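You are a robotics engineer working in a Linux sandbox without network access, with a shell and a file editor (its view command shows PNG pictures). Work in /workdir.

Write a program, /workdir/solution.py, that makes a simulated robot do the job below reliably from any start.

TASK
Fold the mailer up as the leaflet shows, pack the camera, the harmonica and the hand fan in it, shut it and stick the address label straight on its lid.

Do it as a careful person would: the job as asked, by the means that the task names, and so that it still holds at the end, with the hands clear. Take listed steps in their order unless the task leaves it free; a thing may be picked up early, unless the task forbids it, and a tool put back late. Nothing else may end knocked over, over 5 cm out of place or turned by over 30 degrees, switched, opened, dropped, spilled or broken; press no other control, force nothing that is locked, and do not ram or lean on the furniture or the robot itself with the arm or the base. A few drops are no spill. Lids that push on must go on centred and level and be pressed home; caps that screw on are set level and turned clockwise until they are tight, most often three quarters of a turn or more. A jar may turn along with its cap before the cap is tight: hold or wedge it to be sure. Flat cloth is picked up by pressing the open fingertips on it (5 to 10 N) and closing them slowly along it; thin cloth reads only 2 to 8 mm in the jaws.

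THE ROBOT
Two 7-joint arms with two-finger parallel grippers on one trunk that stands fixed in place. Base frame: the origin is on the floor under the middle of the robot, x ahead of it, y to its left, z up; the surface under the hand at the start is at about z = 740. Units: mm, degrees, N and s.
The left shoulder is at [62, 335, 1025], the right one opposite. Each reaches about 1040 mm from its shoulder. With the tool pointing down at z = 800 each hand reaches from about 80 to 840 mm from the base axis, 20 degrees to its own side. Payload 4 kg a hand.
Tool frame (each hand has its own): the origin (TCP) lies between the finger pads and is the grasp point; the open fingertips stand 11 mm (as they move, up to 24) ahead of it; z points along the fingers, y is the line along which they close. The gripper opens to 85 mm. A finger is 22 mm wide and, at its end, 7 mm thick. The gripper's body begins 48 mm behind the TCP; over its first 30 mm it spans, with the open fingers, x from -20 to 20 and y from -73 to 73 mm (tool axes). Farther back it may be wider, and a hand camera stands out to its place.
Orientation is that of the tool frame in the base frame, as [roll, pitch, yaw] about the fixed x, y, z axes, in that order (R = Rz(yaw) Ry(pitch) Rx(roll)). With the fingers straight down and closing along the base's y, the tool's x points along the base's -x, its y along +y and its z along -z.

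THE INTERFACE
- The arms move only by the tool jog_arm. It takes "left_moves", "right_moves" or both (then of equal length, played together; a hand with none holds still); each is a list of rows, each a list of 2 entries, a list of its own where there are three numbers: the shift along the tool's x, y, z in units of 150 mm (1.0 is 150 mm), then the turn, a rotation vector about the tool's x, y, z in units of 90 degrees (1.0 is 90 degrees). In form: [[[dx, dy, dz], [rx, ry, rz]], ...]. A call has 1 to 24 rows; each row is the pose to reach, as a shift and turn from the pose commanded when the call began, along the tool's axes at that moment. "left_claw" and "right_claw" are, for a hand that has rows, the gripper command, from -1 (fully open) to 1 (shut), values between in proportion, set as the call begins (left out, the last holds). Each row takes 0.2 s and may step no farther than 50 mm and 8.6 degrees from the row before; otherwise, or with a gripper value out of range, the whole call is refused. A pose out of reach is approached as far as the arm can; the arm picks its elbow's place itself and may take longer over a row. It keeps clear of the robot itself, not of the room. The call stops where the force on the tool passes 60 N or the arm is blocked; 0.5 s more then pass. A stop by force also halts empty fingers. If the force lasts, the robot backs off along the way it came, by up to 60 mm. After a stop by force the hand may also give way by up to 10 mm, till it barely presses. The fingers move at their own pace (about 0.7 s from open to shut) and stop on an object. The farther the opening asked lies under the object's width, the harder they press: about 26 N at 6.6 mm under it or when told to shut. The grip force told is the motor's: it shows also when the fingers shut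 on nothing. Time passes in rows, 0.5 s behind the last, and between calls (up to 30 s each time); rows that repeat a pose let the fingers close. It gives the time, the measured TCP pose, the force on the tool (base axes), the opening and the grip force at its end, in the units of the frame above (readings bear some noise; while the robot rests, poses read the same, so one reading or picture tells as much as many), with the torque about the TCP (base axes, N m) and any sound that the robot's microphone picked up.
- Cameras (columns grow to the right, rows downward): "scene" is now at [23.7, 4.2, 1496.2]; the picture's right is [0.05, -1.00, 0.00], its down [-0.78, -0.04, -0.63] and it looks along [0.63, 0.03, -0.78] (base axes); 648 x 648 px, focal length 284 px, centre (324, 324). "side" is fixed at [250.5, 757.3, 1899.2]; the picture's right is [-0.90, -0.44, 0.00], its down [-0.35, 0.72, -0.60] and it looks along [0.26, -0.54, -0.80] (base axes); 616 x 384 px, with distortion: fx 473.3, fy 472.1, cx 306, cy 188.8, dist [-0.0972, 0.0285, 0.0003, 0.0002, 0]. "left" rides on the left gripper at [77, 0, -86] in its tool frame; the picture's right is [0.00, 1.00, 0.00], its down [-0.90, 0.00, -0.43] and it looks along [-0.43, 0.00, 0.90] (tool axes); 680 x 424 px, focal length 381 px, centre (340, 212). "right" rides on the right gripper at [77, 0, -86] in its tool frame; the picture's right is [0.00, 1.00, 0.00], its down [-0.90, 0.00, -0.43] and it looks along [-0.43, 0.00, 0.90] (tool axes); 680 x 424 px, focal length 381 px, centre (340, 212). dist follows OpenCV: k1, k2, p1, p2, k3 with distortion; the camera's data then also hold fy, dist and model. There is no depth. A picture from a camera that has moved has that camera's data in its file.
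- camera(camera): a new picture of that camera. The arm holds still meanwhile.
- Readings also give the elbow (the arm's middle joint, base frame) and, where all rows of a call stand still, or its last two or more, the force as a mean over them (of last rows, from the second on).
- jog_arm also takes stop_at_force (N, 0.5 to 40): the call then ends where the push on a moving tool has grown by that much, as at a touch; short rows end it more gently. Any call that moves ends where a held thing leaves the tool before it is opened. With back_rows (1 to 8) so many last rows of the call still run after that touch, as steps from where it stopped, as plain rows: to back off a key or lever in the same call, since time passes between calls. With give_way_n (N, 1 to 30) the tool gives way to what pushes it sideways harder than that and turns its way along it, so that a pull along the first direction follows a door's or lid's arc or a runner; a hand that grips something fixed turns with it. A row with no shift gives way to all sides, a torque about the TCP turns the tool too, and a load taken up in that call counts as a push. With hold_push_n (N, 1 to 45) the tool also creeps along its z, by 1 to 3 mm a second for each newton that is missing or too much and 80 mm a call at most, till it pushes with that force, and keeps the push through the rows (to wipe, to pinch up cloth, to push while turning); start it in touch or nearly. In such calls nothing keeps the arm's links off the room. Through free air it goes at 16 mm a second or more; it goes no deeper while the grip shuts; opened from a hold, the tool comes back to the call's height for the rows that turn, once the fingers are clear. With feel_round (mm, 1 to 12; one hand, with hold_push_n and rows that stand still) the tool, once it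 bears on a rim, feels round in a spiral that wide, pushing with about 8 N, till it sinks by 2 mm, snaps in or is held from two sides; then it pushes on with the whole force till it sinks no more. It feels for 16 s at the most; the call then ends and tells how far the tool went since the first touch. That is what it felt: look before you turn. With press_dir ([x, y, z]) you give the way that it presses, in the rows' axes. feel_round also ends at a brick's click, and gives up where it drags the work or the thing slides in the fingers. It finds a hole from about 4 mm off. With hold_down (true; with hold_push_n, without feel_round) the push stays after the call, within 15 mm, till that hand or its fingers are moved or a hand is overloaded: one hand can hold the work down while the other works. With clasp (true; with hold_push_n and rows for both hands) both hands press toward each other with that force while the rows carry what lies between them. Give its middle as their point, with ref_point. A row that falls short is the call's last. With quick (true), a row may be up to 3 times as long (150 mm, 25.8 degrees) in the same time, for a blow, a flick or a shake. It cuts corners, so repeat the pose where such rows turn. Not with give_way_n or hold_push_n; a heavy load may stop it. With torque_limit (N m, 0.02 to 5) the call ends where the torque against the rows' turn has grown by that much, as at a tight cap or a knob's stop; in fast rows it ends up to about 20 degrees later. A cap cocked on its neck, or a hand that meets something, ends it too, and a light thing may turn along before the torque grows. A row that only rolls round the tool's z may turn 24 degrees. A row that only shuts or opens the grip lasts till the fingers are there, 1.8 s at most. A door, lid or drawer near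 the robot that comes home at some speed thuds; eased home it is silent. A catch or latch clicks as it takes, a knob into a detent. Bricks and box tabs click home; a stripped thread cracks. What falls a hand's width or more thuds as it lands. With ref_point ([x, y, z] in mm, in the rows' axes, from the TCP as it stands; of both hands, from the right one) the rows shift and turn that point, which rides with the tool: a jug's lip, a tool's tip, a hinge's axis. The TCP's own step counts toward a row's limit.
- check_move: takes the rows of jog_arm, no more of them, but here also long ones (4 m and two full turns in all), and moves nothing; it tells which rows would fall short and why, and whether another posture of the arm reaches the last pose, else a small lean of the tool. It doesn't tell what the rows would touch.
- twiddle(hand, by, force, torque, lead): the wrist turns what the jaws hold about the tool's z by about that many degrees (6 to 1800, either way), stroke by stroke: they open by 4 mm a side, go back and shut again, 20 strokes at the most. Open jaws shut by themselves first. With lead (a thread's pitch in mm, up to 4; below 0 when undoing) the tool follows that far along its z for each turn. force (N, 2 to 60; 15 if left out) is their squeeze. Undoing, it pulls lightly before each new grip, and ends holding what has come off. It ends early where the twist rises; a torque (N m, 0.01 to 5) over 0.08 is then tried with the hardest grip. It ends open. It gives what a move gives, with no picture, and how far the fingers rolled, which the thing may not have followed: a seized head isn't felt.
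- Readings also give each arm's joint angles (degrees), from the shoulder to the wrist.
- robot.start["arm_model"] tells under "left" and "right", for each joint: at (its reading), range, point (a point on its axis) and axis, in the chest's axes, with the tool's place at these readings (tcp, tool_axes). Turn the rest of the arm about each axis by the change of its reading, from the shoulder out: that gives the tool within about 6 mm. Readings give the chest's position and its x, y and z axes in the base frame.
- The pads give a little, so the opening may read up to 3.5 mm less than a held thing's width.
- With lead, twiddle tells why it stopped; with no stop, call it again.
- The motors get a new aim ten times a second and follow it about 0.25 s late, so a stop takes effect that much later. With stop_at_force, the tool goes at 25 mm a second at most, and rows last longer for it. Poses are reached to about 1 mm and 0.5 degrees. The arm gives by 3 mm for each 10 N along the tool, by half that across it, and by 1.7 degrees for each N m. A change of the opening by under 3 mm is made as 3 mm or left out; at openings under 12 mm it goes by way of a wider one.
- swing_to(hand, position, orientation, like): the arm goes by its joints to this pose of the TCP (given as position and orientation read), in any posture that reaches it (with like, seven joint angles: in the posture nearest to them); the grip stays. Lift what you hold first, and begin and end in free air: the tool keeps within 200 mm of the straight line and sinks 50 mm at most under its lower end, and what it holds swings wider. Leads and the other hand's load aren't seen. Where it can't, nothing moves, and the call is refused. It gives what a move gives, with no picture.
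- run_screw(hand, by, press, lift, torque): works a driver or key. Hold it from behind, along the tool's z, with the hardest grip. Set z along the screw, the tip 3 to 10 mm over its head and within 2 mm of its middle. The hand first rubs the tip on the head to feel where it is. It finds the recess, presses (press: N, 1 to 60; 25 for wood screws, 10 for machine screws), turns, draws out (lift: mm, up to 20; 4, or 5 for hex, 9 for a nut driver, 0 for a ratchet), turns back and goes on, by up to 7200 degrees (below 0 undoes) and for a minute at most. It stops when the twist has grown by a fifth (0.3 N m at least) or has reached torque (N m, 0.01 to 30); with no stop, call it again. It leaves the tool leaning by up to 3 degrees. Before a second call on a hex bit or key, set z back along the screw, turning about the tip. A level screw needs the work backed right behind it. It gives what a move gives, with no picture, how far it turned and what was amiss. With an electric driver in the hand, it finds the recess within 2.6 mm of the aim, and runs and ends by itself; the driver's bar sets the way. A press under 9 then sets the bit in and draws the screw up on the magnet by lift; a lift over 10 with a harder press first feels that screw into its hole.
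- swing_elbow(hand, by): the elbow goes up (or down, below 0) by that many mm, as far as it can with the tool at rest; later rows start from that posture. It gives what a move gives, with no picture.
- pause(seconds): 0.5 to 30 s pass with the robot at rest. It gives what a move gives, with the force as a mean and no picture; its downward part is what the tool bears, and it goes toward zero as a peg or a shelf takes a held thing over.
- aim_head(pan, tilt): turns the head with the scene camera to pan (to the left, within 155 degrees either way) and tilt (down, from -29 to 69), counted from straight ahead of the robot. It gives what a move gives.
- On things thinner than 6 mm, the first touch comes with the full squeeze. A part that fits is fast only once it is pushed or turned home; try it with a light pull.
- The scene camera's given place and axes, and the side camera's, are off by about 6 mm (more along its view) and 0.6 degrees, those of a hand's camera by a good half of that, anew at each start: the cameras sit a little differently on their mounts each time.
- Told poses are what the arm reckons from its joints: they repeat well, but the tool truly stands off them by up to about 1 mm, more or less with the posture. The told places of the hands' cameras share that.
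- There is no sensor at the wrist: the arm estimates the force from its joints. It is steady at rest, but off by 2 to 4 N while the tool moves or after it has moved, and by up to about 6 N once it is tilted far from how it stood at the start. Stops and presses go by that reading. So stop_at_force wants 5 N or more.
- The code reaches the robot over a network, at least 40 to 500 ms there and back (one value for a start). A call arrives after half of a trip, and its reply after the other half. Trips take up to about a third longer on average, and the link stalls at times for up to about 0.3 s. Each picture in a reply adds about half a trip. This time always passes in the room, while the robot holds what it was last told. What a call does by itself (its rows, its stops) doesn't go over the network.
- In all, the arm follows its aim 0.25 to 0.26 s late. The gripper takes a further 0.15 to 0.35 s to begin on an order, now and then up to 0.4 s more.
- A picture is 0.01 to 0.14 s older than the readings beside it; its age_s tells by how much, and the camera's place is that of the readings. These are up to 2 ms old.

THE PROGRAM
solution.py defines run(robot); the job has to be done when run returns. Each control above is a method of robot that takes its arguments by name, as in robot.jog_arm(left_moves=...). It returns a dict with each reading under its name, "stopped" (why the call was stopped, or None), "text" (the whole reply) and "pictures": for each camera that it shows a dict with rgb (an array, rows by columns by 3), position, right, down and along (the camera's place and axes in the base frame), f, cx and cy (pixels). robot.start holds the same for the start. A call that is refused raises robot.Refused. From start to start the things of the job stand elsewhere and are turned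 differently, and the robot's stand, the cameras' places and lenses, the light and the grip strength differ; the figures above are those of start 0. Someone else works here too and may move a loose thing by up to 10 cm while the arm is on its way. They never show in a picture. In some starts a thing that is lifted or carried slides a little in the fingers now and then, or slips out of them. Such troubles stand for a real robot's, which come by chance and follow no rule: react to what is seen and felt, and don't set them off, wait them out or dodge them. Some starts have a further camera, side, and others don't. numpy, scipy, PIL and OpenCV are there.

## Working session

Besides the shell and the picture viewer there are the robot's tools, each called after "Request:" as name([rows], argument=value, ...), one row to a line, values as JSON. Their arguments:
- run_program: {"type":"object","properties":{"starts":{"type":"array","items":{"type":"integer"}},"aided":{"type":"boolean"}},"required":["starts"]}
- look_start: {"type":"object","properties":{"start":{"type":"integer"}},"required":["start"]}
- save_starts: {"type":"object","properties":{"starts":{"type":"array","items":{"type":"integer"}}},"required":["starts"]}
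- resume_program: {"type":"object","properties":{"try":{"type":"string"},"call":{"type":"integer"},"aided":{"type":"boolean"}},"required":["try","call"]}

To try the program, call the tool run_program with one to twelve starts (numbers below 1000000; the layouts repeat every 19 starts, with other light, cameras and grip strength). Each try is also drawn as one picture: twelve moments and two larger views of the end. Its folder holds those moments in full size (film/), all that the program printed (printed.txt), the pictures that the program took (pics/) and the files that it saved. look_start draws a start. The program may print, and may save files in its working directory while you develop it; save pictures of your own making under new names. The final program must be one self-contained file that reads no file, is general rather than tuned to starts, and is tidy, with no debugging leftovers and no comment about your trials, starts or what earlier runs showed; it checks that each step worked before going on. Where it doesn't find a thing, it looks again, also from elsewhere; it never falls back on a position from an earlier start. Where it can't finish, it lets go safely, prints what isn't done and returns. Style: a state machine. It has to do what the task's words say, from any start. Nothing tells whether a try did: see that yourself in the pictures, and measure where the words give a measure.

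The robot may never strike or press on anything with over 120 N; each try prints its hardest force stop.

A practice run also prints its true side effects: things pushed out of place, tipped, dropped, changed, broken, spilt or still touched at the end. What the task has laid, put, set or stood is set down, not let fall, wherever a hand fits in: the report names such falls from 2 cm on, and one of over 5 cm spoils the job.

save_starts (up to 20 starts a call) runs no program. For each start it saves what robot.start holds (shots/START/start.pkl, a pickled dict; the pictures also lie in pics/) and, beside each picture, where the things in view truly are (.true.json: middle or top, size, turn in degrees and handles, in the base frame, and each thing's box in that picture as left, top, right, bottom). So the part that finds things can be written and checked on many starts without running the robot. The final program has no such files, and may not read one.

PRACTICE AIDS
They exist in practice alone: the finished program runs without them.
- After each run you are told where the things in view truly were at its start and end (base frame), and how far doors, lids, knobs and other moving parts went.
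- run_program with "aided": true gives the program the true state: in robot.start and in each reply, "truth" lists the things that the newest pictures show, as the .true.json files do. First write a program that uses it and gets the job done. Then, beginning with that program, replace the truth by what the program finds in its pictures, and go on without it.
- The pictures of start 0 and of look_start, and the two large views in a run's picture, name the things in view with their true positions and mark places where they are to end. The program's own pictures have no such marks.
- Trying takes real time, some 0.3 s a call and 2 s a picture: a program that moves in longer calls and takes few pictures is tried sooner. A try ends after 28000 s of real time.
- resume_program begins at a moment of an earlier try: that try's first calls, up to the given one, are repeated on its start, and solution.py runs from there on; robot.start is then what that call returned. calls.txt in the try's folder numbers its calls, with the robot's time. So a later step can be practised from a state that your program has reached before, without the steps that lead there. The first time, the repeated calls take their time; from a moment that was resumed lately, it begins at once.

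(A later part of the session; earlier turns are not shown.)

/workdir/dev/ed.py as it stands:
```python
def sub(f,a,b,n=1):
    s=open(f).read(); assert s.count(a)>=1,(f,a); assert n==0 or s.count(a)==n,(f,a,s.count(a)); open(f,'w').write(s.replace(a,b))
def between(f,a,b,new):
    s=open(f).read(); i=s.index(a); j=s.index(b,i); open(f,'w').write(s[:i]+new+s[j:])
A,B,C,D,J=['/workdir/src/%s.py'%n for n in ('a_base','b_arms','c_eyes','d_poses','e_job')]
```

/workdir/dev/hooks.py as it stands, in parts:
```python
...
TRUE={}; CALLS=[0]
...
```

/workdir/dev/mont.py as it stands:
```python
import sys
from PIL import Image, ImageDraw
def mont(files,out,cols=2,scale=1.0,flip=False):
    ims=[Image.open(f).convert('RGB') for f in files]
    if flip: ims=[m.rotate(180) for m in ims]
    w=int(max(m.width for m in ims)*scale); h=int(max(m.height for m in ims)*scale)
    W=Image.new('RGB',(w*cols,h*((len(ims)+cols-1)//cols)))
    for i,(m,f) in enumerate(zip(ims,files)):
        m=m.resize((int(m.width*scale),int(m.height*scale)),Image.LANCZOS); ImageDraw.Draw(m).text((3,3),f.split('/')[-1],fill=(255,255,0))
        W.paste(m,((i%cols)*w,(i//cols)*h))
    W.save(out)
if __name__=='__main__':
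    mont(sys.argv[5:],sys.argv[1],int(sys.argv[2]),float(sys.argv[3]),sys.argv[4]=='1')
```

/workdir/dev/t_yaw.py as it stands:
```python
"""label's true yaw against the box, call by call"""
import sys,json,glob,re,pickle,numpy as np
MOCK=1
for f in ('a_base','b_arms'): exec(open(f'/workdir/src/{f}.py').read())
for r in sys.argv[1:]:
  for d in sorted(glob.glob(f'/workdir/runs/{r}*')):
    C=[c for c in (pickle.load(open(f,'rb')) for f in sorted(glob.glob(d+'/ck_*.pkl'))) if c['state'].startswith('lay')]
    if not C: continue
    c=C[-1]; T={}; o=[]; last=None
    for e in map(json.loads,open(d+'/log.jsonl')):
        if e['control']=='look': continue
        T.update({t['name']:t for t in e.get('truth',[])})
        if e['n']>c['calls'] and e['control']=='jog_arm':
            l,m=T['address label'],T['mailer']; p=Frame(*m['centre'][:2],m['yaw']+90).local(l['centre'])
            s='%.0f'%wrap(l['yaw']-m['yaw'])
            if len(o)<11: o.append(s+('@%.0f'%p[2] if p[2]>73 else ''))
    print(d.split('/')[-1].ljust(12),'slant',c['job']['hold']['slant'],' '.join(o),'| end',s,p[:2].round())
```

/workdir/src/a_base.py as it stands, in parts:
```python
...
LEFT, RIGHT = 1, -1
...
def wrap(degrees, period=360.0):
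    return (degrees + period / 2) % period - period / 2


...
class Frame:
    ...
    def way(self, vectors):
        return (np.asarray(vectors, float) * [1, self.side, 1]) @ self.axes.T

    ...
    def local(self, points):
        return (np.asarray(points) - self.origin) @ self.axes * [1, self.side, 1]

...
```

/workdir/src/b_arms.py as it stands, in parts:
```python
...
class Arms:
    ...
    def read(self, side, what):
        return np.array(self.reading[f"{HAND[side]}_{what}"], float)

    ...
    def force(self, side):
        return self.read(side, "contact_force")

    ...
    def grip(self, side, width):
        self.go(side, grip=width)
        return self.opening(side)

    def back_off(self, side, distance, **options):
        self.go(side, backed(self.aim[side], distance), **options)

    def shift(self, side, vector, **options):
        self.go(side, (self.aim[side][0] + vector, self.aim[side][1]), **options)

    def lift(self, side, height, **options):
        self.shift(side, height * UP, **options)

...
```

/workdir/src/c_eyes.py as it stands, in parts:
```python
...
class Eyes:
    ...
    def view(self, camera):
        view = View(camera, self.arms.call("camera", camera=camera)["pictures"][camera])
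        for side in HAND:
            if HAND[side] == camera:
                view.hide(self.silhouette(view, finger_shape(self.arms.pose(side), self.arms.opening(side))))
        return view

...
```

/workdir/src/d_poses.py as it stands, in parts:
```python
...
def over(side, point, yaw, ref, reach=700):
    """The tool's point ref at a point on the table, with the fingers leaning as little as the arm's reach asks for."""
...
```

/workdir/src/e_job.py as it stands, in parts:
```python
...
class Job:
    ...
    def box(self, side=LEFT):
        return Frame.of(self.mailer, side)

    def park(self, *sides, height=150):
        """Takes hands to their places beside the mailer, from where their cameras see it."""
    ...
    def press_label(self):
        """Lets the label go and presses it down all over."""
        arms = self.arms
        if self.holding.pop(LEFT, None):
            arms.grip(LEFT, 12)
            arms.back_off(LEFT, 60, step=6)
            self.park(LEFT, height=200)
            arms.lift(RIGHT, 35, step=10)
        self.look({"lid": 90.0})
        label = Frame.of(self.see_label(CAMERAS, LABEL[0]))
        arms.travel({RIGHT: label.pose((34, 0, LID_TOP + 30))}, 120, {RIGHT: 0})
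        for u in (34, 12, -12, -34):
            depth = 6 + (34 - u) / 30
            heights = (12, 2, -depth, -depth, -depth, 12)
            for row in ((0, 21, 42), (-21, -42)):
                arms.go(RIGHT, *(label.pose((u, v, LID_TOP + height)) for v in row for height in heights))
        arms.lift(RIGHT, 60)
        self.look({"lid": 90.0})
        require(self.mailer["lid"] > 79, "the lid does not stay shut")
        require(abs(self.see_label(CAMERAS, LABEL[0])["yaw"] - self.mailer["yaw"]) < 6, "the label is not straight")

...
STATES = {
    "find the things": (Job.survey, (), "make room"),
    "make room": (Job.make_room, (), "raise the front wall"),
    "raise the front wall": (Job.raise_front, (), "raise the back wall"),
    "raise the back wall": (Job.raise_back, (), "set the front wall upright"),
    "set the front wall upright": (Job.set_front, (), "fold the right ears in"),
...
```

```bash
cd /workdir; python3 dev/t_yaw.py 086 087 088 096; python3 dev/mont.py v/a.png 2 1 0 $(ls runs/096_start31/pics/*right.png | tail -6 | head -1) $(ls runs/096_start31/film/* | tail -2); ls runs/096_start31/film runs/096_start31/pics | tail -22 | tr '\n' ' '
```

```text
086_start0   slant 104 0@163 -4@135 1@95 1@91 1@91 0@90 0@91 0 0 0 0 | end 0 [3. 4.]
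086_start11  slant 148 2@167 -18@98 -18@78 -18@75 -18@75 -18@75 -18@75 -18@75 -18@75 | end -18 [201. 385.]
086_start16  slant 100 0@161 -5@138 0@95 0@91 0@91 0@91 0@91 -6@78 -6@78 -5 -5 | end -5 [1. 5.]
086_start18  slant 100 0@163 -5@136 0@95 0@92 0@92 0@91 0@91 -1@76 -1@75 -1 -1 | end -1 [1. 2.]
087_start16  slant 100 0@161 -6@135 -1@94 -1@90 -1@90 -1@90 -1@90 -1@74 -1@74 -1 -1 | end -1 [3. 1.]
411_left.json 411_left.png 412_right.json 412_right.png 413_scene.json 413_scene.png 414_left.json 414_left.png 415_right.json 415_right.png 427_scene.json 427_scene.png 428_left.json 428_left.png 429_right.json 429_right.png 430_scene.json 430_scene.png 431_left.json 431_left.png 432_right.json 432_right.png Traceback (most recent call last):
  File "/workdir/dev/t_yaw.py", line 14, in <module>
    l,m=T['address label'],T['mailer']; p=Frame(*m['centre'][:2],m['yaw']+90).local(l['centre'])
                           ~^^^^^^^^^^
KeyError: 'mailer'
```

```bash
cd /workdir; sed -i "s/if e\['n'\]>c\['calls'\] and e\['control'\]=='jog_arm':/if e['n']>c['calls'] and e['control']=='jog_arm' and 'mailer' in T and 'address label' in T:/" dev/t_yaw.py; python3 dev/t_yaw.py 096; cat > dev/x.py <<'EOF'
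def _rel(self):
    arms=self.arms; box=self.box()
    def show(w):
        t=TRUE.get('address label')
        if t: print(w,box.local(t['centre']).round(),round(wrap(t['yaw']+90-self.mailer['yaw']),1),(arms.force(LEFT)@box.axes).round(1),(arms.force(RIGHT)@box.axes).round(1))
    arms.grip(LEFT,12); show('open')
    for i in range(5):
        arms.shift(LEFT,box.way(WAY),step=4); show(i)
        self.eyes.view('scene')
    arms.back_off(LEFT,60,step=10); show('back')
    self.holding.pop(LEFT); self.park(LEFT,height=200); self.eyes.view('left'); show('parked')
    arms.lift(RIGHT,35,step=10); self.eyes.view('left'); show('up')
    raise SystemExit
WAY=(-8,0,0)
STATES['press the label down']=(_rel,(),None)
EOF
python3 dev/b.py 096_start31,096_start23 "press the label" x=x tries=1
```

```text
096_start10  slant 100 0@162 -7@135 -1@95 -1@91 -1@91 -1@90 -1@90 -1@76 -1@75 -1 -1 | end -1 [4. 1.]
096_start23  slant 100 0@156 -1@130 3@96 2@93 2@93 2@92 2@92 -3@81 -3@81 -2 -2 | end -2 [6. 4.]
096_start31  slant 100 0@158 -3@132 1@95 0@91 0@91 0@91 0@91 -6@88 -6@88 -5 -5 | end -5 [6. 4.]
096_start32  slant 124 1@166 -6@138 0@95 0@93 0@93 -1@92 -1@92 -1@77 -1@77 -1 -1 | end -1 [4. 1.]
resume 096_start31 call 369 press the label down
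resume 096_start23 call 409 press the label down
```

Request:
resume_program(try="096_start31", call=369, aided=true)

```text
start 31: the program ran to its end; ended at 743 s after 16 calls; force stops 0; side effects: none; picture: runs/097_start31/film.png
truly, at the start (base frame, mm): mailer middle [536.0, -117.0, 741.0], turned -85.0 degrees; camera middle [709.0, -342.0, 750.0], turned -167.0 degrees; mailer inside top [540.0, -116.0, 743.0], turned -85.0 degrees; harmonica middle [476.0, -480.0, 749.0], turned -35.0 degrees; hand fan middle [592.0, -492.0, 748.0], turned 104.0 degrees; address label middle [521.0, 295.0, 815.0], turned -58.0 degrees; mailer left front ear middle [428.0, 4.0, 741.0], turned to -0.0 degrees (shut 90.0, open 0.0); mailer left outer wall middle [524.0, 21.0, 741.0], turned to 0.0 degrees (shut 90.0, open 0.0); mailer front wall middle [438.0, -125.0, 741.0], turned to 0.0 degrees (shut 90.0, open 0.0); mailer left wall top middle [521.0, 58.0, 741.0], turned to 0.0 degrees (shut 90.0, open 0.0); mailer left inner wall middle [518.0, 96.0, 741.0], turned to 0.0 degrees (shut 90.0, open 0.0); mailer right inner wall middle [553.0, -329.0, 741.0], turned to 0.0 degrees (shut 90.0, open 0.0); mailer left back ear middle [622.0, 20.0, 741.0], turned to 0.0 degrees (shut 90.0, open 0.0); mailer right wall top middle [550.0, -292.0, 741.0], turned to 0.0 degrees (shut 90.0, open 0.0); mailer right front ear middle [449.0, -253.0, 741.0], turned to -0.0 degrees (shut 90.0, open 0.0); mailer back wall middle [634.0, -109.0, 741.0], turned to -0.0 degrees (shut 90.0, open 0.0)
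truly, at the end (base frame, mm): mailer middle [462.0, 10.0, 741.0], turned -89.0 degrees; camera middle [464.0, 37.0, 753.0], turned 1.0 degrees; mailer inside top [466.0, 11.0, 743.0], turned -89.0 degrees; harmonica middle [464.0, -23.0, 752.0], turned 1.0 degrees; hand fan middle [450.0, 14.0, 771.0], turned 92.0 degrees; address label middle [466.0, 10.0, 810.0], turned -88.0 degrees; mailer lid middle [463.0, 10.0, 808.0], turned to 91.5 degrees (shut 90.0, open 0.0); mailer back wall middle [525.0, 11.0, 776.0], turned to 90.6 degrees (shut 90.0, open 0.0); mailer right wall top middle [463.0, -90.0, 811.0], turned to 89.6 degrees (shut 90.0, open 0.0); mailer right lid wing middle [464.0, -79.0, 782.0], turned to 95.1 degrees (shut 90.0, open 0.0); mailer right back ear middle [497.0, -89.0, 774.0], turned to 89.6 degrees (shut 90.0, open 0.0); mailer right inner wall middle [463.0, -86.0, 777.0], turned to 89.8 degrees (shut 90.0, open 0.0); mailer right outer wall middle [463.0, -93.0, 776.0], turned to 89.6 degrees (shut 90.0, open 0.0); mailer tuck flap middle [401.0, 10.0, 775.0], turned to 88.1 degrees (shut 90.0, open 0.0); mailer front wall middle [397.0, 10.0, 776.0], turned to 89.4 degrees (shut 90.0, open 0.0); mailer right front ear middle [427.0, -90.0, 775.0], turned to 89.6 degrees (shut 90.0, open 0.0)
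truly, parts that move: mailer left front ear turns from 90 (shut) to 0 (open) degrees: -0 at the start, -78.1 to 168.1 on the way, 89.6 at the end; mailer left outer wall turns from 90 (shut) to 0 (open) degrees: 0 at the start, 0 to 90.4 on the way, 89.6 at the end; mailer front wall turns from 90 (shut) to 0 (open) degrees: 0 at the start, 0 to 161.2 on the way, 89.4 at the end; mailer left wall top turns from 90 (shut) to 0 (open) degrees: 0 at the start, -1.1 to 98.9 on the way, 90.5 at the end; mailer left inner wall turns from 90 (shut) to 0 (open) degrees: 0 at the start, 0 to 107.1 on the way, 88.9 at the end; mailer right inner wall turns from 90 (shut) to 0 (open) degrees: 0 at the start, 0 to 105.3 on the way, 89.8 at the end; mailer left back ear turns from 90 (shut) to 0 (open) degrees: 0 at the start, -2.8 to 90 on the way, 89.6 at the end; mailer right wall top turns from 90 (shut) to 0 (open) degrees: 0 at the start, 0 to 99 on the way, 89.6 at the end
parked [ 4.  0. 71.] 1.4 [-0.8 -2.4 -2.5] [-2.3 -1.  15.3]
up [ 4.  0. 70.] 1.4 [-0.7 -2.4 -2.5] [-1.2  1.5  3.5]
FAILS []
```

```bash
cd /workdir; d=$(ls -d runs/097*); cat $d/out.txt; ls $d/pics $d/film | tr '\n' ' '
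```

```text
press the label down #369 t727
open [ 6.  0. 91.] 0.4 [-3.  -1.5 -1.8] [-2.6 -1.4 15.3]
0 [ 7. -1. 91.] 0.4 [-2.7 -1.1 -2.1] [-2.5 -1.3 15.2]
1 [ 4.  0. 72.] 1.4 [-2.4 -1.5 -1.8] [-2.3 -1.3 15.1]
2 [ 4.  0. 72.] 1.4 [-1.7 -2.9 -2.6] [-2.4 -1.1 15.2]
3 [ 4.  0. 72.] 1.4 [-2.2 -3.  -2.7] [-2.4 -1.2 15.3]
4 [ 4.  0. 72.] 1.4 [-2.1 -3.6 -3.3] [-2.4 -1.2 15.2]
back [ 4.  0. 72.] 1.4 [-2.7 -3.5 -2.6] [-2.5 -1.3 15.4]
parked [ 4.  0. 71.] 1.4 [-0.8 -2.4 -2.5] [-2.3 -1.  15.3]
up [ 4.  0. 70.] 1.4 [-0.7 -2.4 -2.5] [-1.2  1.5  3.5]
runs/097_start31/film: 00_0s.png 01_51s.png 02_73s.png 03_116s.png 04_174s.png 05_217s.png 06_306s.png 07_384s.png 08_540s.png 09_730s.png 10_732s.png 11_743s.png  runs/097_start31/pics: 420_scene.json 420_scene.png 422_scene.json 422_scene.png 424_scene.json 424_scene.png 426_scene.json 426_scene.png 428_scene.json 428_scene.png 431_left.json 431_left.png 433_left.json 433_left.png 
```

Request:
resume_program(try="096_start23", call=409, aided=true)

```text
start 23: the program ran to its end; ended at 955 s after 16 calls; force stops 0; side effects: none; picture: runs/098_start23/film.png
truly, at the start (base frame, mm): mailer middle [546.0, -128.0, 741.0], turned -42.0 degrees; camera middle [398.0, -498.0, 750.0], turned -142.0 degrees; mailer inside top [548.0, -125.0, 743.0], turned -42.0 degrees; harmonica middle [504.0, -377.0, 749.0], turned -69.0 degrees; hand fan middle [638.0, -416.0, 748.0], turned 122.0 degrees; address label middle [385.0, 234.0, 815.0], turned -102.0 degrees; mailer left inner wall middle [386.0, 14.0, 741.0], turned to 0.0 degrees (shut 90.0, open 0.0); mailer left wall top middle [414.0, -11.0, 741.0], turned to 0.0 degrees (shut 90.0, open 0.0); mailer left outer wall middle [443.0, -36.0, 741.0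], turned to 0.0 degrees (shut 90.0, open 0.0); mailer left front ear middle [385.0, -115.0, 741.0], turned to -0.0 degrees (shut 90.0, open 0.0); mailer left back ear middle [514.0, 31.0, 741.0], turned to 0.0 degrees (shut 90.0, open 0.0); label feeder middle [422.0, 226.0, 777.0], turned -102.0 degrees; mailer front wall middle [480.0, -201.0, 741.0], turned to 0.0 degrees (shut 90.0, open 0.0); mailer back wall middle [611.0, -54.0, 741.0], turned to -0.0 degrees (shut 90.0, open 0.0); mailer left lid wing middle [588.0, 97.0, 741.0], turned to 0.0 degrees (shut 90.0, open 0.0); mailer lid middle [676.0, 19.0, 741.0], turned to -0.0 degrees (shut 90.0, open 0.0)
truly, at the end (base frame, mm): mailer middle [461.0, 10.0, 741.0], turned -91.0 degrees; camera middle [463.0, 37.0, 753.0], turned -1.0 degrees; mailer inside top [465.0, 10.0, 743.0], turned -91.0 degrees; harmonica middle [462.0, -24.0, 752.0], turned -1.0 degrees; hand fan middle [448.0, 13.0, 771.0], turned 90.0 degrees; address label middle [465.0, 11.0, 810.0], turned -89.0 degrees; mailer lid middle [462.0, 10.0, 808.0], turned to 91.5 degrees (shut 90.0, open 0.0); mailer back wall middle [525.0, 9.0, 776.0], turned to 90.6 degrees (shut 90.0, open 0.0); mailer right wall top middle [460.0, -90.0, 810.0], turned to 92.1 degrees (shut 90.0, open 0.0); mailer right lid wing middle [461.0, -80.0, 782.0], turned to 94.1 degrees (shut 90.0, open 0.0); mailer right back ear middle [495.0, -91.0, 774.0], turned to 89.6 degrees (shut 90.0, open 0.0); mailer right inner wall middle [460.0, -86.0, 776.0], turned to 87.3 degrees (shut 90.0, open 0.0); mailer right outer wall middle [460.0, -94.0, 776.0], turned to 89.6 degrees (shut 90.0, open 0.0); mailer tuck flap middle [400.0, 11.0, 775.0], turned to 88.1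 degrees (shut 90.0, open 0.0); mailer front wall middle [397.0, 11.0, 776.0], turned to 89.4 degrees (shut 90.0, open 0.0); mailer right front ear middle [424.0, -90.0, 775.0], turned to 89.6 degrees (shut 90.0, open 0.0)
truly, parts that move: mailer left inner wall turns from 90 (shut) to 0 (open) degrees: 0 at the start, 0 to 110.1 on the way, 89.8 at the end; mailer left wall top turns from 90 (shut) to 0 (open) degrees: 0 at the start, -0.9 to 98.8 on the way, 89.6 at the end; mailer left outer wall turns from 90 (shut) to 0 (open) degrees: 0 at the start, 0 to 90.4 on the way, 89.6 at the end; mailer left front ear turns from 90 (shut) to 0 (open) degrees: -0 at the start, -78.8 to 170.7 on the way, 89.6 at the end; mailer left back ear turns from 90 (shut) to 0 (open) degrees: 0 at the start, -2.9 to 90 on the way, 89.6 at the end; mailer front wall turns from 90 (shut) to 0 (open) degrees: 0 at the start, 0 to 161.4 on the way, 89.4 at the end; mailer back wall turns from 90 (shut) to 0 (open) degrees: -0 at the start, -0 to 91.1 on the way, 90.6 at the end; mailer left lid wing turns from 90 (shut) to 0 (open) degrees: 0 at the start, 0 to 169.6 on the way, 96.2 at the end
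parked [ 5.  1. 78.] 2.1 [-0.6  1.5 -0.7] [ 1.2  0.3 16.8]
up [ 4.  1. 70.] 2.1 [-0.5  1.3 -0.6] [-0.9  0.9 -0.4]
FAILS []
```

```bash
cd /workdir; d=$(ls -d runs/098*); cat $d/out.txt
```

```text
press the label down #409 t934
open [ 7. -0. 92.] 2.1 [0.9 0.8 0.8] [-0.1 -1.7 16. ]
0 [ 8. -0. 93.] 2.1 [ 6.5 -1.   6.3] [ 0.1 -1.5 15.9]
1 [ 6.  1. 87.] 2.1 [ 6.3 -0.6  5.9] [ 0.9 -0.2 16.9]
2 [ 6.  1. 79.] 2.1 [ 5.1 -0.2  4.4] [ 1.  0. 17.]
3 [ 6.  1. 79.] 2.1 [ 5.4 -0.9  4.3] [ 1.2  0.1 16.8]
4 [ 6.  1. 79.] 2.1 [5.7 0.3 4.6] [ 1.2  0.1 16.8]
back [ 6.  1. 79.] 2.1 [0.5 0.6 0.3] [ 1.1  0.  16.9]
parked [ 5.  1. 78.] 2.1 [-0.6  1.5 -0.7] [ 1.2  0.3 16.8]
up [ 4.  1. 70.] 2.1 [-0.5  1.3 -0.6] [-0.9  0.9 -0.4]
```

```bash
cd /workdir; python3 - <<'EOF'
exec(open('/workdir/dev/ed.py').read())
sub(J,'''            arms.back_off(LEFT, 60, step=6)
''','''            arms.shift(LEFT, self.box().way((-35, 0, 0)), step=4)
            arms.back_off(LEFT, 60, step=20)
''')
sub(J,'''"""Lets the label go and presses it down all over."""''','''"""Lets the label slide off the fingers lengthwise and presses it down all over."""''')
EOF
python3 dev/b.py
```

```text
(no output)
```

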